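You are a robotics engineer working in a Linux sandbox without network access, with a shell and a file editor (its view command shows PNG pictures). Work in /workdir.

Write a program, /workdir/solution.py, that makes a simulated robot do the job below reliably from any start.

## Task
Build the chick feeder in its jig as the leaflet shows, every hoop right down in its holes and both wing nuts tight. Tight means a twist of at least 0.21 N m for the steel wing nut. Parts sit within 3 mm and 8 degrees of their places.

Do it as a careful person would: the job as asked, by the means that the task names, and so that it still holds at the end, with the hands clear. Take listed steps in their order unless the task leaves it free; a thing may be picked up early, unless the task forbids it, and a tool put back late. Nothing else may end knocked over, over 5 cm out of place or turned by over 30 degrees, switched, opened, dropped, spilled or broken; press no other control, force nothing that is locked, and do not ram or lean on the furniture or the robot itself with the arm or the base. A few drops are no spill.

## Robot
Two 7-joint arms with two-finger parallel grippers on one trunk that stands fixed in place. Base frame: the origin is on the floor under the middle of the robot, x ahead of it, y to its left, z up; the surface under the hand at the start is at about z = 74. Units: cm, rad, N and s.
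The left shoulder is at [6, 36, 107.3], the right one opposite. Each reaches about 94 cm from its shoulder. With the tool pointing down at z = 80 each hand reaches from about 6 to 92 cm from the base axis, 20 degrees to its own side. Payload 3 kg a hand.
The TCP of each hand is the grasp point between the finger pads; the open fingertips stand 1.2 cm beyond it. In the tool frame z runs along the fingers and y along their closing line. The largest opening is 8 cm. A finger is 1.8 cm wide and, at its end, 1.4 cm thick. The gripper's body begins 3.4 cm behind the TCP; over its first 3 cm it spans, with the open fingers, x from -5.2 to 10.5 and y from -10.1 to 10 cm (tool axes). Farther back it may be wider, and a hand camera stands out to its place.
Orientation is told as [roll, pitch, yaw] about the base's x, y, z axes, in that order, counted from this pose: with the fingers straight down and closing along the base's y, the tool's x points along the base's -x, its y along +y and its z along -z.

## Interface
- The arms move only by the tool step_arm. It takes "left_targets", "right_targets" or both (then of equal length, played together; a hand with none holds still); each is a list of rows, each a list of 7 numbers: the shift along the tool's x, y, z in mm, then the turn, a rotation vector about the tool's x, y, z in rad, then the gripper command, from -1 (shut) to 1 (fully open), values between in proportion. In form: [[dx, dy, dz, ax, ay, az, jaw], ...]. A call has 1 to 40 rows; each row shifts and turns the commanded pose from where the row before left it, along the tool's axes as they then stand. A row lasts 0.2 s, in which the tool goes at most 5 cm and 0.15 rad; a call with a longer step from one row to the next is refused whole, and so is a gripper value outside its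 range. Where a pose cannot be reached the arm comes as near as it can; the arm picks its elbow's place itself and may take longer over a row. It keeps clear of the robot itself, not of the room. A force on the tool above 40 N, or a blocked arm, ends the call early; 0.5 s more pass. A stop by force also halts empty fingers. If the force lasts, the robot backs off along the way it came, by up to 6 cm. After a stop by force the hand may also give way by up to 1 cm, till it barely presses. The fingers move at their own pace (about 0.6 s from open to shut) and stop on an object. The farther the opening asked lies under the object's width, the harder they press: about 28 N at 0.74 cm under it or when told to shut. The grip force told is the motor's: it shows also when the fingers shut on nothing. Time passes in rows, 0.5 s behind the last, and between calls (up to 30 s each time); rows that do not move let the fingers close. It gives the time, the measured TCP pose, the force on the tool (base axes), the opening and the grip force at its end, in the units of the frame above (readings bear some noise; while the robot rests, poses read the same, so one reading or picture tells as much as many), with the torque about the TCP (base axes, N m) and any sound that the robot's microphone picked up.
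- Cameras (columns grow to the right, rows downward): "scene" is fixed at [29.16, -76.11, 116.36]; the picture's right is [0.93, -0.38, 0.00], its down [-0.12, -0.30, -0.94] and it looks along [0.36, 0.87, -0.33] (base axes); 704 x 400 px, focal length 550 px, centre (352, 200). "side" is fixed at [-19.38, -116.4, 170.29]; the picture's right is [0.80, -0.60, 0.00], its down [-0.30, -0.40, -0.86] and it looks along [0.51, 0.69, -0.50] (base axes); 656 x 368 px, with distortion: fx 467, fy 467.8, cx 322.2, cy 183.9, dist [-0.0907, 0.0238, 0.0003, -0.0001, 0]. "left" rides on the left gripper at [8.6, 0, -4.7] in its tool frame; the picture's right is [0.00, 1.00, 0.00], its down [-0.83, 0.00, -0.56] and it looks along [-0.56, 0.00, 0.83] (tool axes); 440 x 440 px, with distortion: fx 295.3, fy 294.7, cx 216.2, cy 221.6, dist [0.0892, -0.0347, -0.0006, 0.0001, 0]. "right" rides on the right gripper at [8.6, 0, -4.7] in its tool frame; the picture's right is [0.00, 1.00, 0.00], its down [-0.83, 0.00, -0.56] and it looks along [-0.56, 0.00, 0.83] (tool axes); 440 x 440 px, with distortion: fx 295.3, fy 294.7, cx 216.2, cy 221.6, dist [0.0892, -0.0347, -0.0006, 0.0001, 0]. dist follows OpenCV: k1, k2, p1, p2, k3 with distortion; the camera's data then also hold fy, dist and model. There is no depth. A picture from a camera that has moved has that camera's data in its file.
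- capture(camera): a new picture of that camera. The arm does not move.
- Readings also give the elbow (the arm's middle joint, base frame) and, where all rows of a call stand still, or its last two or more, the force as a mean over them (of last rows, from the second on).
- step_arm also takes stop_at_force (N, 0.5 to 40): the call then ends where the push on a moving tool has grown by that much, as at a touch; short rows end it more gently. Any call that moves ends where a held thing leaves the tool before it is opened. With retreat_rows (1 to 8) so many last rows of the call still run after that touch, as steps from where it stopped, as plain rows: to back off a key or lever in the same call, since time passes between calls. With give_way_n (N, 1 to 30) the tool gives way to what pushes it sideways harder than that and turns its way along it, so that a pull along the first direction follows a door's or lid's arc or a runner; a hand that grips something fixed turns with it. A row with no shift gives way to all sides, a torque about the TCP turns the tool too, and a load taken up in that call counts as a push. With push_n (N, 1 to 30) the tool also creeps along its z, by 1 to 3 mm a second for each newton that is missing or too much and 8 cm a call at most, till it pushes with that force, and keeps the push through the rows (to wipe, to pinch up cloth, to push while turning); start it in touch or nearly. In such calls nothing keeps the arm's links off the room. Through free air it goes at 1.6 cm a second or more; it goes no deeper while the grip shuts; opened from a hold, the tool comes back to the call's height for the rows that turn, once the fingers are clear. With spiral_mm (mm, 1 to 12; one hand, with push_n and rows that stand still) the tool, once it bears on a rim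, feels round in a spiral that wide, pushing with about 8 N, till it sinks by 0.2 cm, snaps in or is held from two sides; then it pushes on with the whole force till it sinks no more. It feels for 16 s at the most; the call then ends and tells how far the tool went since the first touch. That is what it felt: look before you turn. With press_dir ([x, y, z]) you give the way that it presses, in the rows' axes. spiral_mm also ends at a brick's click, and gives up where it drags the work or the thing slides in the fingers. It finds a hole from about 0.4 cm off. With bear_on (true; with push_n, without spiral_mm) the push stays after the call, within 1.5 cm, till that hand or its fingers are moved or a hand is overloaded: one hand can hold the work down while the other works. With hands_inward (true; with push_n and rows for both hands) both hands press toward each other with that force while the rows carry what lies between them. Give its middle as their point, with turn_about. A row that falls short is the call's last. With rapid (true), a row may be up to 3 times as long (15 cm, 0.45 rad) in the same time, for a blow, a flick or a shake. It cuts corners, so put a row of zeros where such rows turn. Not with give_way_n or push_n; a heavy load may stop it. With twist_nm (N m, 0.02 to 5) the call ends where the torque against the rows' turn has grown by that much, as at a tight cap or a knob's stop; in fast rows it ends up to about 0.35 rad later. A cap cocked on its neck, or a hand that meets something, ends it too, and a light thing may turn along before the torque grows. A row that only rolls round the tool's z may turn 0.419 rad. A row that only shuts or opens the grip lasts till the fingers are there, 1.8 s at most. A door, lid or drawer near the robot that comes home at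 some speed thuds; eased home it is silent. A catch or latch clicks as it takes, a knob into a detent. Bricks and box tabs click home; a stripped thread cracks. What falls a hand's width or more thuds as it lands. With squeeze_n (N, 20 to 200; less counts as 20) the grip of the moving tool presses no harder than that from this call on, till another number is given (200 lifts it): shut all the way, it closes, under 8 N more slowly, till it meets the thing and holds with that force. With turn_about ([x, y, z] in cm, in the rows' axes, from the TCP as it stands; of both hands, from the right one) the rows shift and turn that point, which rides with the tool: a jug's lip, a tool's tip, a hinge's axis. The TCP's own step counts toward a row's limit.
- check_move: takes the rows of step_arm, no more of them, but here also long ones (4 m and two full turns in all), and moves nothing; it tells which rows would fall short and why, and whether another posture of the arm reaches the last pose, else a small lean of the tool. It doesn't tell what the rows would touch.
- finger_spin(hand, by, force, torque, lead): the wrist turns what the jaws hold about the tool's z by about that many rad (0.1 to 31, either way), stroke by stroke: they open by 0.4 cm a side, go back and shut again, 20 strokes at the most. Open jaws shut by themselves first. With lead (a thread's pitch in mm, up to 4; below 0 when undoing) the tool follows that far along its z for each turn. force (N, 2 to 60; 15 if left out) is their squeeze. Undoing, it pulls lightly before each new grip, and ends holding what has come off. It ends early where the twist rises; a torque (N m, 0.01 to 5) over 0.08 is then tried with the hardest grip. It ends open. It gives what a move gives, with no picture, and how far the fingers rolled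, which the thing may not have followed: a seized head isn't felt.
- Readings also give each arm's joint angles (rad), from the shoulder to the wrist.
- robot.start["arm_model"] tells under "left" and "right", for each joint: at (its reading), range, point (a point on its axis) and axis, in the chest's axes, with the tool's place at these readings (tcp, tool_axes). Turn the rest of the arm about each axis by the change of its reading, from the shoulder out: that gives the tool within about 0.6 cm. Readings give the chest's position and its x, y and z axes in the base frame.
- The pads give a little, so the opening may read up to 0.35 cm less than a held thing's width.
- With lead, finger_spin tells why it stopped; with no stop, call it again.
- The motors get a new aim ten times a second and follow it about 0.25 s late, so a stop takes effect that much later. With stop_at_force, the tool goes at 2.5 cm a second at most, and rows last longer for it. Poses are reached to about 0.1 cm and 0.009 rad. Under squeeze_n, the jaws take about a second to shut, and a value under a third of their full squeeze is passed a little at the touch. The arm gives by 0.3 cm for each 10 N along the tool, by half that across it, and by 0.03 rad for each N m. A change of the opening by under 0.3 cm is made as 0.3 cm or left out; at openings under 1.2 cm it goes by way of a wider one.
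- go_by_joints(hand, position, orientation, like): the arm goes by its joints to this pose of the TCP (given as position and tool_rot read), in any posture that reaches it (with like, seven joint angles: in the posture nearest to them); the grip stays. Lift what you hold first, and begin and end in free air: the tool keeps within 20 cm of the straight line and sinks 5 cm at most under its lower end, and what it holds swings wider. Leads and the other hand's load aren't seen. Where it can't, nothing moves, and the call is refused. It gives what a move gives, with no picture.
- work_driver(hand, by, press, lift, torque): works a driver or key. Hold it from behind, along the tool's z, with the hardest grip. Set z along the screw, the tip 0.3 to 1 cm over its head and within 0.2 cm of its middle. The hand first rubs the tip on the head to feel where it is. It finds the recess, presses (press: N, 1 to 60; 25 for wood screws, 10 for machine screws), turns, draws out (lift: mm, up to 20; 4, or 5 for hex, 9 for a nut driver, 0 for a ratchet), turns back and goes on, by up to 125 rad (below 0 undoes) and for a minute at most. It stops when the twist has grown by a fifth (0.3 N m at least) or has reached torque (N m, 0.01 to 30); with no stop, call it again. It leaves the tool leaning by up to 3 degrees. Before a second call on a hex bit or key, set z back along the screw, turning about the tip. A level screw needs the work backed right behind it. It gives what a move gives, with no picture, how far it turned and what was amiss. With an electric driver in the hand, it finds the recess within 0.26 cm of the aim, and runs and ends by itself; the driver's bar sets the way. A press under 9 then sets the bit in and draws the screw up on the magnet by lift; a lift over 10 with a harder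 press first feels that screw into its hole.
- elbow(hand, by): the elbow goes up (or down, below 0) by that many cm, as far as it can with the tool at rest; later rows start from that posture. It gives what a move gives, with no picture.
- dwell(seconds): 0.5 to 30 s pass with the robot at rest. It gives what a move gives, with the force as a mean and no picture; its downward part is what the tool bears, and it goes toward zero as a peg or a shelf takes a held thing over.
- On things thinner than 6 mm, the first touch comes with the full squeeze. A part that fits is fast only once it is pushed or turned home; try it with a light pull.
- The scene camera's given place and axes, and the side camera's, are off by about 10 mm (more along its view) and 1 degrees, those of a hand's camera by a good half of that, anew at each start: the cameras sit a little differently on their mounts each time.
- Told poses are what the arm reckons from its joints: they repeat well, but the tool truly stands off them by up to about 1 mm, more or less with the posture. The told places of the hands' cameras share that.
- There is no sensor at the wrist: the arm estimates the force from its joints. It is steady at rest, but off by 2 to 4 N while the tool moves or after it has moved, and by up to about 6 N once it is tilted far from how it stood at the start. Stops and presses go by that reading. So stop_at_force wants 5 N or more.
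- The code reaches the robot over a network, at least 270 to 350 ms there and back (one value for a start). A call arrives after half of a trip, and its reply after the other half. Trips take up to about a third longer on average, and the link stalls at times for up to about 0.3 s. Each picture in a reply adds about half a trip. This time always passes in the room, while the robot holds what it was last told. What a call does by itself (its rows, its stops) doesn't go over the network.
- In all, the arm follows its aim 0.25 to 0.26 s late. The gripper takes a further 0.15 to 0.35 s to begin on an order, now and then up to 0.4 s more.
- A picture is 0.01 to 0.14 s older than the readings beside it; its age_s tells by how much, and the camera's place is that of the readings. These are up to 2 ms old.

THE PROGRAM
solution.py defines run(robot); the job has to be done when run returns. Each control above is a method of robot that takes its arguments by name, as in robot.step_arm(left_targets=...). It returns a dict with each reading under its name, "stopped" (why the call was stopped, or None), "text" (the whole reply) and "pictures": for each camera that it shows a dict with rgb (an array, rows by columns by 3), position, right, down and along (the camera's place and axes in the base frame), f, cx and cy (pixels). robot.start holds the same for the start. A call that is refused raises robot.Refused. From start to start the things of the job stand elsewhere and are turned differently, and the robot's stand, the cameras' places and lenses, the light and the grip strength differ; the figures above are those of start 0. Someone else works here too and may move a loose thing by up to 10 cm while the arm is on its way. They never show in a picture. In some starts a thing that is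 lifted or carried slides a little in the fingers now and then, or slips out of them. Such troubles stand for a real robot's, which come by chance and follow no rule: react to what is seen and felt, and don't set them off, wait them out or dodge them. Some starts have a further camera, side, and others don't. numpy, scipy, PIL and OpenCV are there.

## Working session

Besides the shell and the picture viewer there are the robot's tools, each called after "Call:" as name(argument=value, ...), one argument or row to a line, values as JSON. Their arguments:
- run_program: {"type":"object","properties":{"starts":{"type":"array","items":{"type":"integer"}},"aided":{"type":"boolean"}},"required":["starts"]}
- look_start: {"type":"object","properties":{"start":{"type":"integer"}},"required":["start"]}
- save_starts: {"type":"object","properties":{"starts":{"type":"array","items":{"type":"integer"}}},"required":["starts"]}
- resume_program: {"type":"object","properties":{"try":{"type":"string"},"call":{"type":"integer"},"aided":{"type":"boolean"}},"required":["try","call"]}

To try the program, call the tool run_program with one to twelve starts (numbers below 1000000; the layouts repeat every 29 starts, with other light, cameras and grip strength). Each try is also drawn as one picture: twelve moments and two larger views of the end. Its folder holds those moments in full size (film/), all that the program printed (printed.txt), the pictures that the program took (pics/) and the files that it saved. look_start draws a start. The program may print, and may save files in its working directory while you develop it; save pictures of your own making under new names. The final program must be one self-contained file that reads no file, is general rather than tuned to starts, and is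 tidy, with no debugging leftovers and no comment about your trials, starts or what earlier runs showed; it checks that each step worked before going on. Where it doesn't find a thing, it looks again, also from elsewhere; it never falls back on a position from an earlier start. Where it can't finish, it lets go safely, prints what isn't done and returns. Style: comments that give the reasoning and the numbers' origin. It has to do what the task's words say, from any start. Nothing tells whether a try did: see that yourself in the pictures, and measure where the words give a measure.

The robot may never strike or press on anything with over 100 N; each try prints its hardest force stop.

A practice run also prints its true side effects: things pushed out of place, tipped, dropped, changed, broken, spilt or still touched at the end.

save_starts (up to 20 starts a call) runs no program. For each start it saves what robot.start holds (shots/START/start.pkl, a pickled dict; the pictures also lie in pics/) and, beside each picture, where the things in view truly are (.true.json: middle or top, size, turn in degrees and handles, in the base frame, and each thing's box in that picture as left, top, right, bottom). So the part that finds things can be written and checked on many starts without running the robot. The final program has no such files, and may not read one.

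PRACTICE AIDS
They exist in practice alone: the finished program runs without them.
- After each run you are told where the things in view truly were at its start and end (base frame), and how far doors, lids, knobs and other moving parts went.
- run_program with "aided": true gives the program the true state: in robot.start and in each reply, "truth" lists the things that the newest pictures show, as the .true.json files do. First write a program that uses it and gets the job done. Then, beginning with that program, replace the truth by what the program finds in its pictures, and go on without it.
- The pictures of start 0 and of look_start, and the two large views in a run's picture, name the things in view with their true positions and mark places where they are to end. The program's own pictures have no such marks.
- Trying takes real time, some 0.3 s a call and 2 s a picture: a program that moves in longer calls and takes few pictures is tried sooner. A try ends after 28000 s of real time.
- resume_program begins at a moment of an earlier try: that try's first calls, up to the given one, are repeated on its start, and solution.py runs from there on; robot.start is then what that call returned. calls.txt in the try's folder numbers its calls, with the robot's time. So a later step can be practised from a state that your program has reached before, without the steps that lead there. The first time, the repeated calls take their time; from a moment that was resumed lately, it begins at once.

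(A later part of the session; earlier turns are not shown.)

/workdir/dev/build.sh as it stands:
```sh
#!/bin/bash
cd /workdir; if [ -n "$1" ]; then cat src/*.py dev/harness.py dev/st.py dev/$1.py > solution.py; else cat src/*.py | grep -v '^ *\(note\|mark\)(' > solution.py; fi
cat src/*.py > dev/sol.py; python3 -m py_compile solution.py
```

```bash
cd /workdir; cat dev/r.sh; cat dev/harness.py; cat dev/e20.py
```

```text
#!/bin/bash
# recovery digest: r.sh run start from to
awk -v a=${3:-0} -v b=${4:-99999} '$1>=a && $1<=b' /workdir/runs/$(printf %03d $1)_start$2/notes.txt | grep -v "STOP.*as much as\| trough \(left\|right\)\| stroke \| P \|wings \|tighten\|loaded\|twist \|hold hoop\|plan hoop\|refit hoop\|inspect hoop\|home \|  drawn" | grep -v "${V:-zzz}" | sed 's/np.float64//g; s/array//g; s/  */ /g' | cut -c1-${W:-150}


# ---- dev harness
import pickle, time
np.set_printoptions(suppress=True,precision=3,linewidth=200)
LOG=[]; TAG=['']
_look=Hand.look
def _logged(s,at=None):
    r=s.robot.capture(camera=s.side); pic=r['pictures'][s.side]
    import sys
    LOG.append(dict(tag=TAG[0] or sys._getframe(1).f_code.co_name,side=s.side,pic=pic,p=s.pose.p,R=s.pose.R,q=s.joints,open=s.opening,truth=r.get('truth'),mount=s.mount.copy(),hues=s.hues,aim=(s.aim.p,s.aim.R),hold=s.held and (s.held.name,s.hold.p,s.hold.R),t=s.reply['time_s'],trough=None if s.trough is None else (s.trough.p,s.trough.R)))
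    s.truth=r.get('truth')
    LOG[-1]['at']=at and (at.pose.p,at.pose.R,at.opening)
    return View(pic,s.mount,s.opening,s.hues,(at or s).solids())
Hand.look=_logged
def show(s,tag=''):
    print(tag,s.side[0],'t%.0f'%s.reply['time_s'],s.pose.p,np.round(np.degrees(s.reply[s.side+'_tool_rot']),1),'F',s.force,'M',s.moment,'op',s.opening,(s.reply['stopped'] or '')[:90])
def dump(): pickle.dump(LOG,open('log.pkl','wb'))
job=run
def run(robot):
    try: main(robot)
    finally: dump()

NOTES=[]; NOW=[0]; TRACE=[]
_read=Hand.read
def _rd(s,reply):
    _read(s,reply); NOW[0]=reply['time_s']
    import sys
    f=sys._getframe(2); who=[]
    while f and len(who)<4: who.append(f.f_code.co_name); f=f.f_back
    TRACE.append('%6.1f %s %s %s o%.2f F%s M%s %s'%(NOW[0],s.side[0],s.pose.p,np.round(np.degrees(reply[s.side+'_tool_rot']),1),s.opening,s.force,s.moment,'<'.join(who)))
    if reply.get('stopped'): note('STOP '+reply['stopped'][:110]+' %s F%s'%(s.pose.p,s.force))
Hand.read=_rd
def note(t): NOTES.append('%4.0f #%d %s'%(NOW[0],len(LOG)-1,t))
_dump=dump
def dump():
    _dump(); open('notes.txt','w').write('\n'.join(NOTES)+'\n'); open('trace.txt','w').write('\n'.join(TRACE)+'\n')

# ---- checkpoints for resume_program
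MARKS=[]
def _pp(P): return None if P is None else (P.p.tolist(),P.R.tolist())
def _pq(P): return None if P is None else Pose(*P)
def _pname(part): return next(k for k,v in globals().items() if v is part)
def mark(B,label):
    T=B.things; ix=lambda t: None if t is None or t not in T else T.index(t)
    MARKS.append(dict(label=label,t=NOW[0],height=B.height,things=[(t.name,_pname(t.part),_pp(t.pose),ix(t.holder),_pp(t.seat),getattr(t,'tight',False)) for t in T],
      hands=[dict(mount=h.mount.tolist(),trough=_pp(h.trough),hues=None if h.hues is None else [x.tolist() for x in h.hues],aim=_pp(h.aim),jaw=h.jaw,held=ix(h.held),hold=_pp(h.hold)) for h in B.hands]))
def restore(robot,S):
    B=Bench(robot); B.height=S['height']
    for n,p,P,_,seat,tight in S['things']: t=B.add(n,globals()[p],_pq(P)); t.seat=_pq(seat); t.tight=tight
    for t,row in zip(B.things,S['things']): t.holder=None if row[3] is None else B.things[row[3]]
    B.trough=next(t for t in B.things if t.name=='trough')
    for h,d in zip(B.hands,S['hands']):
        h.mount=np.array(d['mount']); h.trough=_pq(d['trough']); h.hues=[np.array(x) for x in d['hues']]; h.aim=_pq(d['aim']); h.jaw=d['jaw']
        h.held=None if d['held'] is None else B.things[d['held']]; h.hold=_pq(d['hold'])
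    return B
_dump2=dump
def dump():
    _dump2(); pickle.dump(MARKS,open('marks.pkl','wb'))
def truths(h,name): return [t for t in (h.truth or []) if name in t['name']]
# the real job, from the start or from a restored state
BB=[None]; DEPTH=[0]; SKIP=[0,99]
_persist=persist
def dev_persist(B,step):
    BB[0]=B
    if DEPTH[0]==0:
        SKIP[0]-=1
        if SKIP[0]>=0: return
        SKIP[1]-=1
        if SKIP[1]<0: raise Trouble('enough')
    DEPTH[0]+=1
    try: return _persist(B,step)
    finally: DEPTH[0]-=1
_find_again=find_again
def dev_find_again(B,t):
    mark(B,'mishap:%d'%(B.things.index(t) if t in B.things else -1)); print('  at',np.round(t.pose.p,1),'t',NOW[0]); return _find_again(B,t)
def main(robot):
    global persist,Bench,find_again
    persist=dev_persist; find_again=dev_find_again
    if robot.start['time_s']>1:
        S=min(STATES,key=lambda S:abs(S['t']-robot.start['time_s'])); B=restore(robot,S); Bench=lambda r:B
        n=sum(t.seat is not None for t in B.things)-1
        SKIP[0]=(2+n if n or all(t.part is NUT for t in B.things if t.name=='nut') else 1); SKIP[1]=S['n']
        if S['label'].startswith('mishap:'):
            try: _find_again(B,B.things[int(S['label'][7:])])
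            except Trouble as e: print(e); return
    job(robot)
    B=BB[0]
    B.left.look(); print([t['tilt'] for t in truths(B.left,'hoop')], NOW[0])
```

```bash
cd /workdir && dev/build.sh e20 && wc -l solution.py
```

```text
2547 solution.py
```

Call:
run_program(
  starts=[172,173,174,175,176,177,178,179,180,181,182,183],
  aided=true,
)

```text
start 172: the program ran to its end; ended at 1972 s after 1001 calls; force stops 0; side effects: none; picture: runs/042_start172/film.png
truly, at the start (base frame, cm): trough partition middle [62.7, 13.1, 77.2], turned -80.0 degrees; trough partition middle [63.4, 9.2, 77.2], turned -80.0 degrees; wire hoop middle [78.4, 11.5, 77.5], turned -95.0 degrees; wire hoop middle [78.1, 8.2, 77.5], turned -95.0 degrees; wire hoop middle [77.9, 5.1, 77.5], turned -95.0 degrees; wire hoop middle [77.6, 1.9, 77.5], turned -95.0 degrees; wire hoop middle [77.3, -1.3, 77.5], turned -95.0 degrees; wire hoop middle [77.1, -4.4, 77.5], turned -95.0 degrees; wire hoop middle [76.8, -7.7, 77.5], turned -95.0 degrees; wire hoop middle [76.6, -10.8, 77.5], turned -95.0 degrees; fork bracket middle [72.8, -43.1, 80.2], turned 63.0 degrees; fork bracket middle [53.5, -41.3, 80.2], turned 90.0 degrees; red spinner bar middle [84.1, -35.0, 74.8], turned -87.0 degrees; steel wing nut middle [78.2, -24.8, 74.7], turned -37.0 degrees; steel wing nut middle [73.7, -29.9, 74.7], turned 166.0 degrees; partition block middle [63.0, 11.2, 75.0], turned -80.0 degrees
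truly, at the end (base frame, cm): trough partition middle [64.1, -11.4, 78.1], turned -90.0 degrees; trough partition middle [64.1, -22.6, 78.1], turned -90.0 degrees; wire hoop middle [64.0, -7.4, 80.9], turned -90.0 degrees; wire hoop middle [64.0, -10.2, 80.9], turned -90.0 degrees; wire hoop middle [64.0, -13.0, 80.9], turned -90.0 degrees; wire hoop middle [64.1, -15.8, 80.9], turned -90.0 degrees; wire hoop middle [64.2, -18.6, 80.9], turned -90.0 degrees; wire hoop middle [64.2, -21.4, 80.9], turned -90.0 degrees; wire hoop middle [64.1, -24.2, 80.9], turned -90.0 degrees; wire hoop middle [64.2, -27.0, 80.9], turned -90.0 degrees; fork bracket middle [64.0, -32.4, 81.7], turned -90.0 degrees; fork bracket middle [64.1, -1.8, 81.7], turned 89.0 degrees; red spinner bar middle [64.0, -16.9, 86.5], turned -90.0 degrees; steel wing nut middle [64.1, -0.5, 76.7], turned -62.0 degrees; steel wing nut middle [64.1, -33.7, 76.7], turned 118.0 degrees; feeder trough middle [64.1, -17.1, 77.3], turned -90.0 degrees
the chick feeder is built
[0, 1, 1, 1, 2, 1, 0, 1] 1971.7

start 173: the program ran to its end; ended at 2221 s after 1154 calls; force stops 1, the hardest at 40 N; side effects: none; picture: runs/042_start173/film.png
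truly, at the start (base frame, cm): trough partition middle [58.5, 19.0, 77.2], turned -113.0 degrees; trough partition middle [56.9, 15.3, 77.2], turned -113.0 degrees; wire hoop middle [80.8, 31.6, 77.5], turned -87.0 degrees; wire hoop middle [81.0, 28.3, 77.5], turned -87.0 degrees; wire hoop middle [81.2, 25.1, 77.5], turned -87.0 degrees; wire hoop middle [81.3, 21.9, 77.5], turned -87.0 degrees; wire hoop middle [81.5, 18.7, 77.5], turned -87.0 degrees; wire hoop middle [81.7, 15.7, 77.5], turned -87.0 degrees; wire hoop middle [81.9, 12.4, 77.5], turned -87.0 degrees; wire hoop middle [82.1, 9.3, 77.5], turned -87.0 degrees; fork bracket middle [62.2, -29.2, 80.2], turned -136.0 degrees; fork bracket middle [50.3, -17.8, 80.2], turned -126.0 degrees; red spinner bar middle [87.4, -24.6, 74.8], turned -106.0 degrees; steel wing nut middle [78.8, -5.4, 74.7], turned 7.0 degrees; steel wing nut middle [77.7, -16.2, 74.7], turned -151.0 degrees; partition block middle [57.7, 17.2, 75.0], turned -113.0 degrees
truly, at the end (base frame, cm): trough partition middle [69.2, -7.6, 78.1], turned -90.0 degrees; trough partition middle [69.2, 3.5, 78.1], turned -90.0 degrees; wire hoop middle [69.0, 7.7, 80.9], turned -90.0 degrees; wire hoop middle [69.1, 4.9, 80.9], turned -90.0 degrees; wire hoop middle [69.1, 2.1, 80.9], turned -90.0 degrees; wire hoop middle [69.2, -0.8, 80.9], turned -90.0 degrees; wire hoop middle [69.2, -3.5, 80.9], turned -90.0 degrees; wire hoop middle [69.1, -6.4, 80.9], turned -90.0 degrees; wire hoop middle [69.2, -9.1, 80.9], turned -90.0 degrees; wire hoop middle [69.2, -12.0, 80.9], turned -90.0 degrees; fork bracket middle [69.0, -17.4, 81.7], turned -88.0 degrees; fork bracket middle [69.0, 13.3, 81.7], turned 90.0 degrees; red spinner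 bar middle [68.9, -1.9, 86.5], turned -90.0 degrees; steel wing nut middle [69.1, 14.6, 76.7], turned 112.0 degrees; steel wing nut middle [69.1, -18.6, 76.7], turned 119.0 degrees; partition block middle [57.6, 17.1, 75.0], turned -113.0 degrees
the nut is not where it was: looking again
  at [ 78.2 -17.   74.7] t 213.2
the nut was not between the jaws: looking again
  at [ 86.2 -15.3  74.6] t 264.1
the nut was not between the jaws: looking again
  at [ 86.2 -14.9  74.7] t 319.6
the nut was not between the jaws: looking again
  at [ 86.1 -13.9  75. ] t 373.6
the chick feeder is built
[1, 1, 1, 2, 0, 2, 1, 1] 2220.7

start 174: the program ran to its end; ended at 1954 s after 1002 calls; force stops 1, the hardest at 40 N; side effects: none; picture: runs/042_start174/film.png
truly, at the start (base frame, cm): trough partition middle [52.9, 24.0, 77.2], turned -100.0 degrees; trough partition middle [52.2, 20.1, 77.2], turned -100.0 degrees; wire hoop middle [82.2, 28.4, 77.5], turned -91.0 degrees; wire hoop middle [82.1, 25.1, 77.5], turned -91.0 degrees; wire hoop middle [82.1, 21.9, 77.5], turned -91.0 degrees; wire hoop middle [82.0, 18.7, 77.5], turned -91.0 degrees; wire hoop middle [81.9, 15.5, 77.5], turned -91.0 degrees; wire hoop middle [81.8, 12.4, 77.5], turned -91.0 degrees; wire hoop middle [81.8, 9.1, 77.5], turned -91.0 degrees; wire hoop middle [81.7, 6.0, 77.5], turned -91.0 degrees; fork bracket middle [48.6, -26.9, 80.2], turned 17.0 degrees; fork bracket middle [61.9, -33.5, 80.2], turned -109.0 degrees; red spinner bar middle [82.6, -13.5, 74.8], turned -93.0 degrees; steel wing nut middle [72.2, -2.3, 75.0], turned -84.0 degrees; steel wing nut middle [71.8, -13.7, 74.7], turned 79.0 degrees; partition block middle [52.6, 22.0, 75.0], turned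 -100.0 degrees
truly, at the end (base frame, cm): trough partition middle [64.1, 3.6, 78.1], turned -90.0 degrees; trough partition middle [64.1, -7.6, 78.1], turned -90.0 degrees; wire hoop middle [64.0, 7.7, 80.9], turned -90.0 degrees; wire hoop middle [64.0, 4.9, 80.9], turned -90.0 degrees; wire hoop middle [64.0, 2.1, 80.9], turned -90.0 degrees; wire hoop middle [64.0, -0.8, 80.9], turned -90.0 degrees; wire hoop middle [64.0, -3.5, 80.9], turned -90.0 degrees; wire hoop middle [64.1, -6.3, 80.9], turned -90.0 degrees; wire hoop middle [64.0, -9.1, 80.9], turned -90.0 degrees; wire hoop middle [64.1, -11.9, 80.9], turned -90.0 degrees; fork bracket middle [64.1, 13.4, 81.7], turned 93.0 degrees; fork bracket middle [64.1, -17.3, 81.7], turned -90.0 degrees; red spinner bar middle [64.2, -2.1, 86.5], turned -90.0 degrees; steel wing nut middle [64.1, 14.6, 76.7], turned 126.0 degrees; steel wing nut middle [64.1, -18.6, 76.7], turned 121.0 degrees; partition block middle [52.6, 22.2, 75.0], turned -101.0 degrees
the nut slipped out of the jaws: looking again
  at [ 51.8 -15.3  84.4] t 203.4
the chick feeder is built
[1, 1, 0, 2, 1, 0, 1, 0] 1953.5

start 175: the program ran to its end; ended at 2077 s after 1052 calls; force stops 0; side effects: none; picture: runs/042_start175/film.png
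truly, at the start (base frame, cm): trough partition middle [51.3, 15.6, 77.2], turned -100.0 degrees; trough partition middle [50.6, 11.7, 77.2], turned -100.0 degrees; wire hoop middle [75.8, 7.0, 77.5], turned -89.0 degrees; wire hoop middle [75.8, 3.7, 77.5], turned -89.0 degrees; wire hoop middle [75.9, 0.5, 77.5], turned -89.0 degrees; wire hoop middle [76.0, -2.7, 77.5], turned -89.0 degrees; wire hoop middle [76.1, -5.9, 77.5], turned -89.0 degrees; wire hoop middle [76.2, -9.0, 77.5], turned -89.0 degrees; wire hoop middle [76.2, -12.3, 77.5], turned -89.0 degrees; wire hoop middle [76.3, -15.4, 77.5], turned -89.0 degrees; fork bracket middle [51.3, -38.7, 80.2], turned -86.0 degrees; fork bracket middle [62.4, -48.1, 80.2], turned -7.0 degrees; red spinner bar middle [84.1, -35.3, 74.8], turned 14.0 degrees; steel wing nut middle [67.3, -11.5, 74.7], turned 170.0 degrees; steel wing nut middle [71.4, -22.2, 74.7], turned 14.0 degrees; partition block middle [50.9, 13.7, 75.0], turned -100.0 degrees
truly, at the end (base frame, cm): trough partition middle [59.2, -6.3, 78.1], turned -90.0 degrees; trough partition middle [59.1, -17.5, 78.1], turned -90.0 degrees; wire hoop middle [59.0, -2.2, 80.9], turned -90.0 degrees; wire hoop middle [59.0, -5.0, 80.9], turned -90.0 degrees; wire hoop middle [59.2, -7.8, 80.9], turned -90.0 degrees; wire hoop middle [59.2, -10.6, 80.9], turned -90.0 degrees; wire hoop middle [59.2, -13.4, 80.9], turned -90.0 degrees; wire hoop middle [59.2, -16.2, 80.9], turned -90.0 degrees; wire hoop middle [59.2, -19.0, 80.9], turned -90.0 degrees; wire hoop middle [59.1, -21.8, 80.9], turned -90.0 degrees; fork bracket middle [59.0, -27.3, 81.7], turned -89.0 degrees; fork bracket middle [58.9, 3.4, 81.7], turned 88.0 degrees; red spinner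 bar middle [58.9, -11.9, 86.5], turned 90.0 degrees; steel wing nut middle [59.1, -28.5, 76.7], turned -53.0 degrees; steel wing nut middle [59.1, 4.7, 76.7], turned -64.0 degrees; partition block middle [51.0, 13.8, 75.0], turned -100.0 degrees
the chick feeder is built
[0, 1, 1, 0, 1, 0, 0, 1] 2076.8

start 176: the program ran to its end; ended at 2223 s after 1139 calls; force stops 0; side effects: none; picture: runs/042_start176/film.png
truly, at the start (base frame, cm): trough partition middle [58.3, 29.9, 77.2], turned -89.0 degrees; trough partition middle [58.3, 25.9, 77.2], turned -89.0 degrees; wire hoop middle [73.5, 24.0, 77.5], turned -95.0 degrees; wire hoop middle [73.3, 20.7, 77.5], turned -95.0 degrees; wire hoop middle [73.0, 17.5, 77.5], turned -95.0 degrees; wire hoop middle [72.7, 14.3, 77.5], turned -95.0 degrees; wire hoop middle [72.5, 11.1, 77.5], turned -95.0 degrees; wire hoop middle [72.2, 8.1, 77.5], turned -95.0 degrees; wire hoop middle [72.0, 4.8, 77.5], turned -95.0 degrees; wire hoop middle [71.7, 1.7, 77.5], turned -95.0 degrees; fork bracket middle [38.2, -25.6, 80.2], turned 153.0 degrees; fork bracket middle [44.3, -12.5, 80.2], turned 135.0 degrees; red spinner bar middle [77.6, -15.9, 74.8], turned 89.0 degrees; steel wing nut middle [68.3, -7.5, 74.7], turned -33.0 degrees; steel wing nut middle [71.9, -15.5, 75.0], turned -129.0 degrees; feeder trough middle [59.0, -2.0, 77.3], turned -90.0 degrees
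truly, at the end (base frame, cm): trough partition middle [59.0, 3.6, 78.1], turned -90.0 degrees; trough partition middle [59.1, -7.6, 78.1], turned -90.0 degrees; wire hoop middle [59.0, 7.6, 80.9], turned -90.0 degrees; wire hoop middle [59.0, 4.8, 80.9], turned -90.0 degrees; wire hoop middle [59.0, 2.0, 80.9], turned -90.0 degrees; wire hoop middle [59.1, -0.8, 80.9], turned -90.0 degrees; wire hoop middle [59.1, -3.6, 80.9], turned -90.0 degrees; wire hoop middle [59.1, -6.3, 80.9], turned -90.0 degrees; wire hoop middle [59.1, -9.2, 80.9], turned -90.0 degrees; wire hoop middle [59.1, -12.0, 80.9], turned -90.0 degrees; fork bracket middle [59.0, -17.4, 81.7], turned -90.0 degrees; fork bracket middle [59.2, 13.3, 81.7], turned 93.0 degrees; red spinner bar middle [59.1, -2.0, 86.5], turned 90.0 degrees; steel wing nut middle [59.0, -18.7, 76.7], turned -61.0 degrees; steel wing nut middle [59.0, 14.5, 76.7], turned 113.0 degrees; partition block middle [58.3, 28.0, 75.0], turned -89.0 degrees
the nut is not where it seemed to be: looking again
  at [68.4 -7.2 74. ] t 111.6
  at [59.2 -2.1 86.6] t 1966.9
the chick feeder is built
[2, 2, 1, 1, 1, 1, 2, 1] 2222.0

start 177: the program ran to its end; ended at 1944 s after 998 calls; force stops 0; side effects: none; picture: runs/042_start177/film.png
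truly, at the start (base frame, cm): trough partition middle [64.1, 24.0, 77.2], turned -113.0 degrees; trough partition middle [62.5, 20.3, 77.2], turned -113.0 degrees; wire hoop middle [80.1, 24.4, 77.5], turned -100.0 degrees; wire hoop middle [79.5, 21.1, 77.5], turned -100.0 degrees; wire hoop middle [79.0, 18.0, 77.5], turned -100.0 degrees; wire hoop middle [78.4, 14.8, 77.5], turned -100.0 degrees; wire hoop middle [77.8, 11.7, 77.5], turned -100.0 degrees; wire hoop middle [77.3, 8.6, 77.5], turned -100.0 degrees; wire hoop middle [76.7, 5.4, 77.5], turned -100.0 degrees; wire hoop middle [76.1, 2.3, 77.5], turned -100.0 degrees; fork bracket middle [74.8, -9.2, 80.2], turned -75.0 degrees; fork bracket middle [46.8, -8.6, 80.2], turned -168.0 degrees; red spinner bar middle [64.8, -33.0, 74.8], turned -4.0 degrees; steel wing nut middle [71.9, -19.2, 74.7], turned 57.0 degrees; steel wing nut middle [81.8, -26.7, 74.7], turned -88.0 degrees; feeder trough middle [64.0, -7.0, 77.3], turned -90.0 degrees
truly, at the end (base frame, cm): trough partition middle [64.1, -12.5, 78.1], turned -89.0 degrees; trough partition middle [64.2, -1.2, 78.1], turned -90.0 degrees; wire hoop middle [64.0, 2.8, 80.9], turned -90.0 degrees; wire hoop middle [64.0, 0.0, 80.9], turned -90.0 degrees; wire hoop middle [64.1, -2.8, 80.9], turned -90.0 degrees; wire hoop middle [64.1, -5.6, 80.9], turned -90.0 degrees; wire hoop middle [64.2, -8.4, 80.9], turned -90.0 degrees; wire hoop middle [64.2, -11.2, 80.9], turned -90.0 degrees; wire hoop middle [64.2, -14.0, 80.9], turned -90.0 degrees; wire hoop middle [64.1, -16.8, 80.9], turned 90.0 degrees; fork bracket middle [64.2, -22.2, 81.7], turned -90.0 degrees; fork bracket middle [64.0, 8.4, 81.7], turned 89.0 degrees; red spinner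 bar middle [64.1, -7.0, 86.5], turned 90.0 degrees; steel wing nut middle [64.1, 9.7, 76.7], turned -65.0 degrees; steel wing nut middle [64.1, -23.5, 76.7], turned -59.0 degrees; partition block middle [63.3, 22.2, 75.0], turned -114.0 degrees
the chick feeder is built
[1, 0, 1, 0, 0, 0, 1, 0] 1943.5

start 178: the program ran to its end; ended at 2184 s after 1142 calls; force stops 0; side effects: none; picture: runs/042_start178/film.png
truly, at the start (base frame, cm): trough partition middle [47.5, 34.4, 77.2], turned -69.0 degrees; trough partition middle [49.0, 30.7, 77.2], turned -69.0 degrees; wire hoop middle [72.4, 32.7, 77.5], turned -93.0 degrees; wire hoop middle [72.3, 29.4, 77.5], turned -93.0 degrees; wire hoop middle [72.1, 26.2, 77.5], turned -93.0 degrees; wire hoop middle [71.9, 23.0, 77.5], turned -93.0 degrees; wire hoop middle [71.8, 19.8, 77.5], turned -93.0 degrees; wire hoop middle [71.6, 16.7, 77.5], turned -93.0 degrees; wire hoop middle [71.5, 13.4, 77.5], turned -93.0 degrees; wire hoop middle [71.3, 10.3, 77.5], turned -93.0 degrees; fork bracket middle [72.8, -12.3, 80.2], turned 64.0 degrees; fork bracket middle [50.5, -33.0, 80.2], turned 159.0 degrees; red spinner bar middle [78.6, -15.5, 74.8], turned -89.0 degrees; steel wing nut middle [71.0, 2.3, 74.7], turned 131.0 degrees; steel wing nut middle [70.5, -21.7, 74.7], turned 61.0 degrees; partition block middle [48.3, 32.6, 75.0], turned -69.0 degrees
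truly, at the end (base frame, cm): trough partition middle [59.0, 8.7, 78.1], turned -90.0 degrees; trough partition middle [59.1, -2.6, 78.1], turned -90.0 degrees; wire hoop middle [59.0, 12.8, 80.9], turned -90.0 degrees; wire hoop middle [59.0, 10.0, 80.9], turned -90.0 degrees; wire hoop middle [59.0, 7.2, 80.9], turned -90.0 degrees; wire hoop middle [59.0, 4.3, 80.9], turned -90.0 degrees; wire hoop middle [59.1, 1.6, 80.9], turned -90.0 degrees; wire hoop middle [59.1, -1.2, 80.9], turned -90.0 degrees; wire hoop middle [59.0, -4.0, 80.9], turned -90.0 degrees; wire hoop middle [59.1, -6.8, 80.9], turned -90.0 degrees; fork bracket middle [59.1, 18.4, 81.7], turned 88.0 degrees; fork bracket middle [59.0, -12.2, 81.7], turned -90.0 degrees; red spinner bar middle [59.0, 2.9, 86.5], turned -90.0 degrees; steel wing nut middle [59.1, 19.7, 76.7], turned 131.0 degrees; steel wing nut middle [59.1, -13.5, 76.7], turned 132.0 degrees; partition block middle [48.2, 32.7, 75.0], turned -70.0 degrees
the chick feeder is built
[1, 1, 1, 2, 1, 1, 1, 0] 2183.6

start 179: the program ran to its end; ended at 1864 s after 979 calls; force stops 0; side effects: none; picture: runs/042_start179/film.png
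truly, at the start (base frame, cm): trough partition middle [56.9, 28.2, 77.2], turned -123.0 degrees; trough partition middle [54.7, 24.9, 77.2], turned -123.0 degrees; wire hoop middle [75.7, 20.4, 77.5], turned -95.0 degrees; wire hoop middle [75.4, 17.1, 77.5], turned -95.0 degrees; wire hoop middle [75.2, 13.9, 77.5], turned -95.0 degrees; wire hoop middle [74.9, 10.7, 77.5], turned -95.0 degrees; wire hoop middle [74.6, 7.6, 77.5], turned -95.0 degrees; wire hoop middle [74.4, 4.5, 77.5], turned -95.0 degrees; wire hoop middle [74.1, 1.2, 77.5], turned -95.0 degrees; wire hoop middle [73.9, -1.9, 77.5], turned -95.0 degrees; fork bracket middle [45.0, -21.7, 80.2], turned -158.0 degrees; fork bracket middle [52.6, -46.7, 80.2], turned -77.0 degrees; red spinner bar middle [78.2, -24.4, 74.8], turned -90.0 degrees; steel wing nut middle [71.5, -22.8, 74.7], turned -70.0 degrees; steel wing nut middle [72.8, -16.4, 74.7], turned -134.0 degrees; partition block middle [55.8, 26.6, 75.0], turned -123.0 degrees
truly, at the end (base frame, cm): trough partition middle [59.0, -12.6, 78.1], turned -90.0 degrees; trough partition middle [59.0, -1.5, 78.1], turned -90.0 degrees; wire hoop middle [59.0, 2.7, 80.9], turned -90.0 degrees; wire hoop middle [59.0, -0.1, 80.9], turned -90.0 degrees; wire hoop middle [59.0, -3.0, 80.9], turned -90.0 degrees; wire hoop middle [59.0, -5.7, 80.9], turned -90.0 degrees; wire hoop middle [59.1, -8.5, 80.9], turned -90.0 degrees; wire hoop middle [59.1, -11.3, 80.9], turned -90.0 degrees; wire hoop middle [59.1, -14.1, 80.9], turned -90.0 degrees; wire hoop middle [59.1, -16.9, 80.9], turned -90.0 degrees; fork bracket middle [59.2, 8.3, 81.7], turned 91.0 degrees; fork bracket middle [59.0, -22.4, 81.7], turned -90.0 degrees; red spinner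 bar middle [59.1, -7.0, 86.5], turned -91.0 degrees; steel wing nut middle [59.0, -23.6, 76.7], turned 119.0 degrees; steel wing nut middle [59.1, 9.6, 76.7], turned -60.0 degrees; partition block middle [56.0, 26.6, 75.0], turned -125.0 degrees
the chick feeder is built
[1, 1, 2, 1, 1, 1, 1, 1] 1863.0

start 180: the program ran to its end; ended at 2100 s after 1047 calls; force stops 0; side effects: none; picture: runs/042_start180/film.png
truly, at the start (base frame, cm): trough partition middle [54.1, 24.3, 77.2], turned -82.0 degrees; trough partition middle [54.7, 20.4, 77.2], turned -82.0 degrees; wire hoop middle [70.7, 19.4, 77.5], turned -78.0 degrees; wire hoop middle [71.4, 16.2, 77.5], turned -78.0 degrees; wire hoop middle [72.0, 13.0, 77.5], turned -78.0 degrees; wire hoop middle [72.7, 9.9, 77.5], turned -78.0 degrees; wire hoop middle [73.3, 6.8, 77.5], turned -78.0 degrees; wire hoop middle [74.0, 3.7, 77.5], turned -78.0 degrees; wire hoop middle [74.6, 0.5, 77.5], turned -78.0 degrees; wire hoop middle [75.3, -2.5, 77.5], turned -78.0 degrees; fork bracket middle [69.7, -38.3, 80.2], turned 76.0 degrees; fork bracket middle [50.1, -39.2, 80.2], turned 22.0 degrees; red spinner bar middle [80.0, -29.4, 74.8], turned -91.0 degrees; steel wing nut middle [69.7, -14.9, 75.0], turned -74.0 degrees; steel wing nut middle [72.7, -23.8, 74.7], turned -96.0 degrees; partition block middle [54.4, 22.4, 75.0], turned -82.0 degrees
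truly, at the end (base frame, cm): trough partition middle [59.0, -6.4, 78.1], turned -90.0 degrees; trough partition middle [59.2, -17.5, 78.1], turned -90.0 degrees; wire hoop middle [59.0, -2.2, 80.9], turned -90.0 degrees; wire hoop middle [59.0, -5.0, 80.9], turned -90.0 degrees; wire hoop middle [59.0, -7.9, 80.9], turned -90.0 degrees; wire hoop middle [59.0, -10.6, 80.9], turned -90.0 degrees; wire hoop middle [59.1, -13.4, 80.9], turned -90.0 degrees; wire hoop middle [59.1, -16.3, 80.9], turned -90.0 degrees; wire hoop middle [59.1, -19.1, 80.9], turned -90.0 degrees; wire hoop middle [59.0, -21.8, 80.9], turned -90.0 degrees; fork bracket middle [59.1, 3.4, 81.7], turned 91.0 degrees; fork bracket middle [59.1, -27.2, 81.7], turned -88.0 degrees; red spinner bar middle [59.1, -11.9, 86.5], turned -91.0 degrees; steel wing nut middle [59.1, 4.7, 76.7], turned 115.0 degrees; steel wing nut middle [59.1, -28.5, 76.7], turned 118.0 degrees; partition block middle [54.4, 22.3, 75.0], turned -81.0 degrees
the nut is not where it seemed to be: looking again
  at [ 40.  -20.1  74. ] t 1300.2
the chick feeder is built
[0, 1, 2, 0, 1, 1, 1, 0] 2098.9

start 181: the program ran to its end; ended at 2076 s after 1078 calls; force stops 0; side effects: none; picture: runs/042_start181/film.png
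truly, at the start (base frame, cm): trough partition middle [52.9, 21.9, 77.2], turned -91.0 degrees; trough partition middle [52.9, 17.9, 77.2], turned -91.0 degrees; wire hoop middle [72.3, 22.4, 77.5], turned -94.0 degrees; wire hoop middle [72.1, 19.1, 77.5], turned -94.0 degrees; wire hoop middle [71.8, 15.9, 77.5], turned -94.0 degrees; wire hoop middle [71.6, 12.7, 77.5], turned -94.0 degrees; wire hoop middle [71.4, 9.5, 77.5], turned -94.0 degrees; wire hoop middle [71.2, 6.4, 77.5], turned -94.0 degrees; wire hoop middle [70.9, 3.1, 77.5], turned -94.0 degrees; wire hoop middle [70.7, 0.0, 77.5], turned -94.0 degrees; fork bracket middle [58.1, -41.4, 80.2], turned -95.0 degrees; fork bracket middle [48.4, -24.9, 80.2], turned 162.0 degrees; red spinner bar middle [70.0, -33.2, 74.8], turned 0.0 degrees; steel wing nut middle [71.1, -11.9, 74.7], turned 103.0 degrees; steel wing nut middle [78.6, -9.0, 74.7], turned 148.0 degrees; partition block middle [52.9, 19.9, 75.0], turned -91.0 degrees
truly, at the end (base frame, cm): trough partition middle [59.0, -1.3, 78.1], turned -90.0 degrees; trough partition middle [59.0, -12.5, 78.1], turned -90.0 degrees; wire hoop middle [59.0, 3.0, 80.9], turned -90.0 degrees; wire hoop middle [59.0, 0.3, 80.9], turned -90.0 degrees; wire hoop middle [59.0, -2.6, 80.9], turned -90.0 degrees; wire hoop middle [59.0, -5.4, 80.9], turned -90.0 degrees; wire hoop middle [59.1, -8.2, 80.9], turned -90.0 degrees; wire hoop middle [59.1, -11.0, 80.9], turned -90.0 degrees; wire hoop middle [59.0, -13.7, 80.9], turned -90.0 degrees; wire hoop middle [59.1, -16.6, 80.9], turned 90.0 degrees; fork bracket middle [59.0, -22.3, 81.7], turned -87.0 degrees; fork bracket middle [59.1, 8.5, 81.7], turned 90.0 degrees; red spinner bar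 middle [59.0, -6.7, 86.5], turned 89.0 degrees; steel wing nut middle [59.1, -23.5, 76.7], turned 140.0 degrees; steel wing nut middle [59.1, 9.7, 76.7], turned -41.0 degrees; partition block middle [52.9, 20.0, 75.0], turned -90.0 degrees
the nut is not where it was: looking again
  at [44.6  0.6 74. ] t 1325.8
the chick feeder is built
[2, 3, 2, 2, 1, 0, 3, 1] 2075.4

start 182: the program ran to its end; ended at 2172 s after 1139 calls; force stops 0; side effects: none; picture: runs/042_start182/film.png
truly, at the start (base frame, cm): trough partition middle [53.3, 16.1, 77.2], turned -128.0 degrees; trough partition middle [50.8, 12.9, 77.2], turned -128.0 degrees; wire hoop middle [78.7, 29.2, 77.5], turned -91.0 degrees; wire hoop middle [78.6, 25.9, 77.5], turned -91.0 degrees; wire hoop middle [78.6, 22.7, 77.5], turned -91.0 degrees; wire hoop middle [78.5, 19.5, 77.5], turned -91.0 degrees; wire hoop middle [78.5, 16.3, 77.5], turned -91.0 degrees; wire hoop middle [78.4, 13.2, 77.5], turned -91.0 degrees; wire hoop middle [78.3, 9.9, 77.5], turned -91.0 degrees; wire hoop middle [78.3, 6.8, 77.5], turned -91.0 degrees; fork bracket middle [76.8, -16.4, 80.2], turned 107.0 degrees; fork bracket middle [50.8, -11.7, 80.2], turned -136.0 degrees; red spinner bar middle [80.1, -36.8, 74.8], turned -175.0 degrees; steel wing nut middle [72.8, -0.1, 74.7], turned -117.0 degrees; steel wing nut middle [78.1, -27.4, 74.7], turned 47.0 degrees; feeder trough middle [64.0, -2.0, 77.3], turned -90.0 degrees
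truly, at the end (base frame, cm): trough partition middle [64.1, -7.6, 78.1], turned 90.0 degrees; trough partition middle [64.1, 3.6, 78.1], turned -90.0 degrees; wire hoop middle [64.0, 8.0, 80.9], turned -90.0 degrees; wire hoop middle [64.1, 5.2, 80.9], turned -90.0 degrees; wire hoop middle [64.1, 2.4, 80.9], turned -90.0 degrees; wire hoop middle [64.1, -0.4, 80.9], turned -90.0 degrees; wire hoop middle [64.1, -3.2, 80.9], turned -90.0 degrees; wire hoop middle [64.2, -6.0, 80.9], turned -90.0 degrees; wire hoop middle [64.1, -8.8, 80.9], turned -90.0 degrees; wire hoop middle [64.2, -11.6, 80.9], turned 90.0 degrees; fork bracket middle [64.1, 13.4, 81.7], turned 91.0 degrees; fork bracket middle [64.0, -17.3, 81.7], turned -88.0 degrees; red spinner bar middle [64.0, -1.9, 86.5], turned -90.0 degrees; steel wing nut middle [64.1, 14.7, 76.7], turned -45.0 degrees; steel wing nut middle [64.1, -18.5, 76.7], turned -48.0 degrees; partition block middle [52.1, 14.7, 75.0], turned -128.0 degrees
the chick feeder is built
[3, 3, 1, 1, 3, 2, 2, 1] 2171.0

start 183: the program ran to its end; ended at 1976 s after 1017 calls; force stops 0; side effects: none; picture: runs/042_start183/film.png
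truly, at the start (base frame, cm): trough partition middle [57.0, 26.2, 77.2], turned -83.0 degrees; trough partition middle [57.5, 22.3, 77.2], turned -83.0 degrees; wire hoop middle [76.6, 20.3, 77.5], turned -101.0 degrees; wire hoop middle [75.9, 17.0, 77.5], turned -101.0 degrees; wire hoop middle [75.4, 13.9, 77.5], turned -101.0 degrees; wire hoop middle [74.8, 10.7, 77.5], turned -101.0 degrees; wire hoop middle [74.2, 7.6, 77.5], turned -101.0 degrees; wire hoop middle [73.6, 4.6, 77.5], turned -101.0 degrees; wire hoop middle [73.0, 1.3, 77.5], turned -101.0 degrees; wire hoop middle [72.5, -1.7, 77.5], turned -101.0 degrees; fork bracket middle [53.2, -39.5, 80.2], turned -31.0 degrees; fork bracket middle [71.7, -36.8, 80.2], turned -152.0 degrees; red spinner bar middle [44.7, -1.4, 74.8], turned 74.0 degrees; steel wing nut middle [72.0, -15.7, 74.7], turned 60.0 degrees; steel wing nut middle [72.5, -26.9, 74.7], turned -145.0 degrees; feeder trough middle [59.0, -7.0, 77.3], turned -90.0 degrees
truly, at the end (base frame, cm): trough partition middle [59.0, -1.4, 78.1], turned -90.0 degrees; trough partition middle [59.0, -12.6, 78.1], turned -90.0 degrees; wire hoop middle [59.0, 2.9, 80.9], turned -90.0 degrees; wire hoop middle [59.1, 0.1, 80.9], turned -90.0 degrees; wire hoop middle [59.0, -2.7, 80.9], turned -90.0 degrees; wire hoop middle [59.0, -5.5, 80.9], turned -90.0 degrees; wire hoop middle [59.1, -8.3, 80.9], turned -90.0 degrees; wire hoop middle [59.2, -11.1, 80.9], turned -90.0 degrees; wire hoop middle [59.2, -13.9, 80.9], turned -90.0 degrees; wire hoop middle [59.2, -16.7, 80.9], turned -90.0 degrees; fork bracket middle [59.0, -22.4, 81.7], turned -90.0 degrees; fork bracket middle [58.9, 8.2, 81.7], turned 88.0 degrees; red spinner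 bar middle [59.0, -7.1, 86.5], turned 91.0 degrees; steel wing nut middle [59.1, 9.5, 76.7], turned 125.0 degrees; steel wing nut middle [59.1, -23.7, 76.7], turned -46.0 degrees; partition block middle [57.2, 24.3, 75.0], turned -84.0 degrees
the chick feeder is built
[2, 2, 2, 1, 1, 3, 2, 1] 1975.6
```

```bash
cd /workdir && cp -r src src_v8 && grep -n "STOP" runs/042_start173/notes.txt runs/042_start174/notes.txt | grep -v "as much as" | cut -c1-260; W=190 dev/r.sh 42 173 200 440
```

```text
runs/042_start173/notes.txt:52: 371 #73 STOP stopped in row 1 (right hand): the force on the tool passed its limit at 40 N (the readings are from after the [ 86.23 -13.15  75.82] F[-0.2 -2.1  2.4]
runs/042_start173/notes.txt:341:1508 #226 STOP stopped in row 9 (left hand): the torque grew by the amount asked; the commanded pose is now the measured one [68.95 14.45 77.55] F[-1.5  2.3 -0.6]
runs/042_start173/notes.txt:347:1520 #227 STOP stopped in row 10 (left hand): the torque grew by the amount asked; the commanded pose is now the measured one [68.95 14.25 77.62] F[-1.2  0.6 -0.9]
runs/042_start174/notes.txt:15: 197 #36 STOP stopped in row 1 (right hand): the force on the tool passed its limit at 40 N (the readings are from after the [ 72.16 -13.82  75.38] F[-1.6  0.6  1.7]
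runs/042_start174/notes.txt:17: 203 #36 STOP stopped in row 18 (right hand): the held thing left the tool; the commanded pose is now the measured one [ 51.61 -13.85  85.03] F[0.  1.5 0.7]
runs/042_start174/notes.txt:373:1686 #204 STOP stopped in row 7 (right hand): the torque grew by the amount asked; the commanded pose is now the measured one [ 64.02 -18.48  77.62] F[-1.6 -0.5  1. ]
 213 #40 refit nut 0.19 94 moved [ 0. -0.05 0. ] 4.2
 213 #40 MISHAP the nut is not where it was
 228 #46 study [0.39, 0.41, 0.88, 0.55, 0.92, 0.91, 0.41, 0.41, 0.51, 0.55]
 228 #46 right [ 86.4 -14.3 74.6] [0.31 0.95 0. ] level -0.03 [([86.4, -14.3, 74.7], 90)]
 235 #48 study [0.43, 0.56, 0.83, 0.55, 0.92, 0.91, 0.41, 0.44, 0.5, 0.49]
 235 #48 right [ 86.4 -14.3 74.6] [0.32 0.95 0. ] level -0.03 [([86.4, -14.3, 74.7], 90)]
 235 #48 plan nut move right 960 to [ 45. -34. 75.] 0 pitch 26 yaw 169 -> 0
 249 #50 refit nut 0.95 99 moved [ 0.02 -0.04 -0.01] 2.4
 255 #51 refit nut 0.95 96 moved [-0.01 0. -0.01] 1.1
 259 #51 ground -0.10 [-2. -0.1 6.3]
 261 #51 grip 0.84
 264 #51 MISHAP the nut was not between the jaws
 284 #57 study [0.42, 0.41, 0.83, 0.56, 0.94, 0.93, 0.44, 0.43, 0.46, 0.52]
 284 #57 right [ 86.3 -13.9 74.6] [0.31 0.95 0. ] level -0.03 [([86.3, -13.9, 74.7], 90)]
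 291 #59 study [0.47, 0.54, 0.84, 0.55, 0.93, 0.92, 0.43, 0.4, 0.5, 0.5]
 291 #59 right [ 86.3 -13.9 74.6] [0.31 0.95 0. ] level -0.03 [([86.3, -13.9, 74.7], 90)]
 291 #59 plan nut move right 960 to [ 45. -34. 75.] 0 pitch 26 yaw 169 -> 0
 305 #61 refit nut 0.94 96 moved [ 0.06 -0.01 0.01] 2.5
 310 #62 refit nut 0.94 96 moved [ 0. 0. -0.] 1.0
 314 #62 ground -0.12 [ 1.1 -1.8 5.8]
 316 #62 grip 0.86
 320 #62 MISHAP the nut was not between the jaws
 340 #68 study [0.42, 0.46, 0.55, 0.59, 0.55, 0.51, 0.47, 0.49, 0.94, 0.7]
 340 #68 right [ 86.3 -13.1 74.6] [-0. 0.89 -0.45] level -0.03 [([86.3, -13.1, 74.6], 117)]
 347 #70 study [0.43, 0.43, 0.59, 0.54, 0.55, 0.49, 0.47, 0.47, 0.95, 0.68]
 347 #70 right [ 86.3 -13.1 74.5] [-0. 0.89 -0.45] level -0.03 [([86.3, -13.1, 74.6], 117)]
 347 #70 plan nut move right 960 to [ 45. -34. 75.] 0 pitch 26 yaw 163 -> 0
 360 #72 refit nut 0.88 112 moved [ 0.07 0.03 -0.04] 1.0
 366 #73 refit nut 0.90 108 moved [-0. -0. -0.02] 0.2
 370 #73 ground -0.08 [ 0.6 -0.7 5.5]
 371 #73 STOP stopped in row 1 (right hand): the force on the tool passed its limit at 40 N (the readings are from after the [ 86.23 -13.15 75.82] F[-0.2 -2.1 2.4]
 371 #73 grip 0.86
 374 #73 MISHAP the nut was not between the jaws
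 395 #79 study [0.4, 0.43, 0.56, 0.53, 0.52, 0.52, 0.45, 0.5, 0.94, 0.93]
 395 #79 right [ 86.2 -12.2 74.5] [-0. 0.89 -0.45] level -0.03 [([86.2, -12.2, 74.6], 117)]
 402 #81 study [0.45, 0.49, 0.6, 0.58, 0.55, 0.49, 0.48, 0.49, 0.94, 0.93]
 402 #81 right [ 86.2 -12.2 74.5] [-0. 0.89 -0.45] level -0.03 [([86.2, -12.2, 74.6], 117)]
 402 #81 plan nut move right 960 to [51. 1. 75.] -45 pitch 26 yaw 203 -> 0
 416 #83 refit nut 0.96 105 moved [0.05 0.07 0.01] 0.4
 421 #84 refit nut 0.92 67 moved [-0. 0. 0.] 1.0
 425 #84 ground -0.13 [-1.5 0. 5.8]
 427 #84 grip 2.52
```

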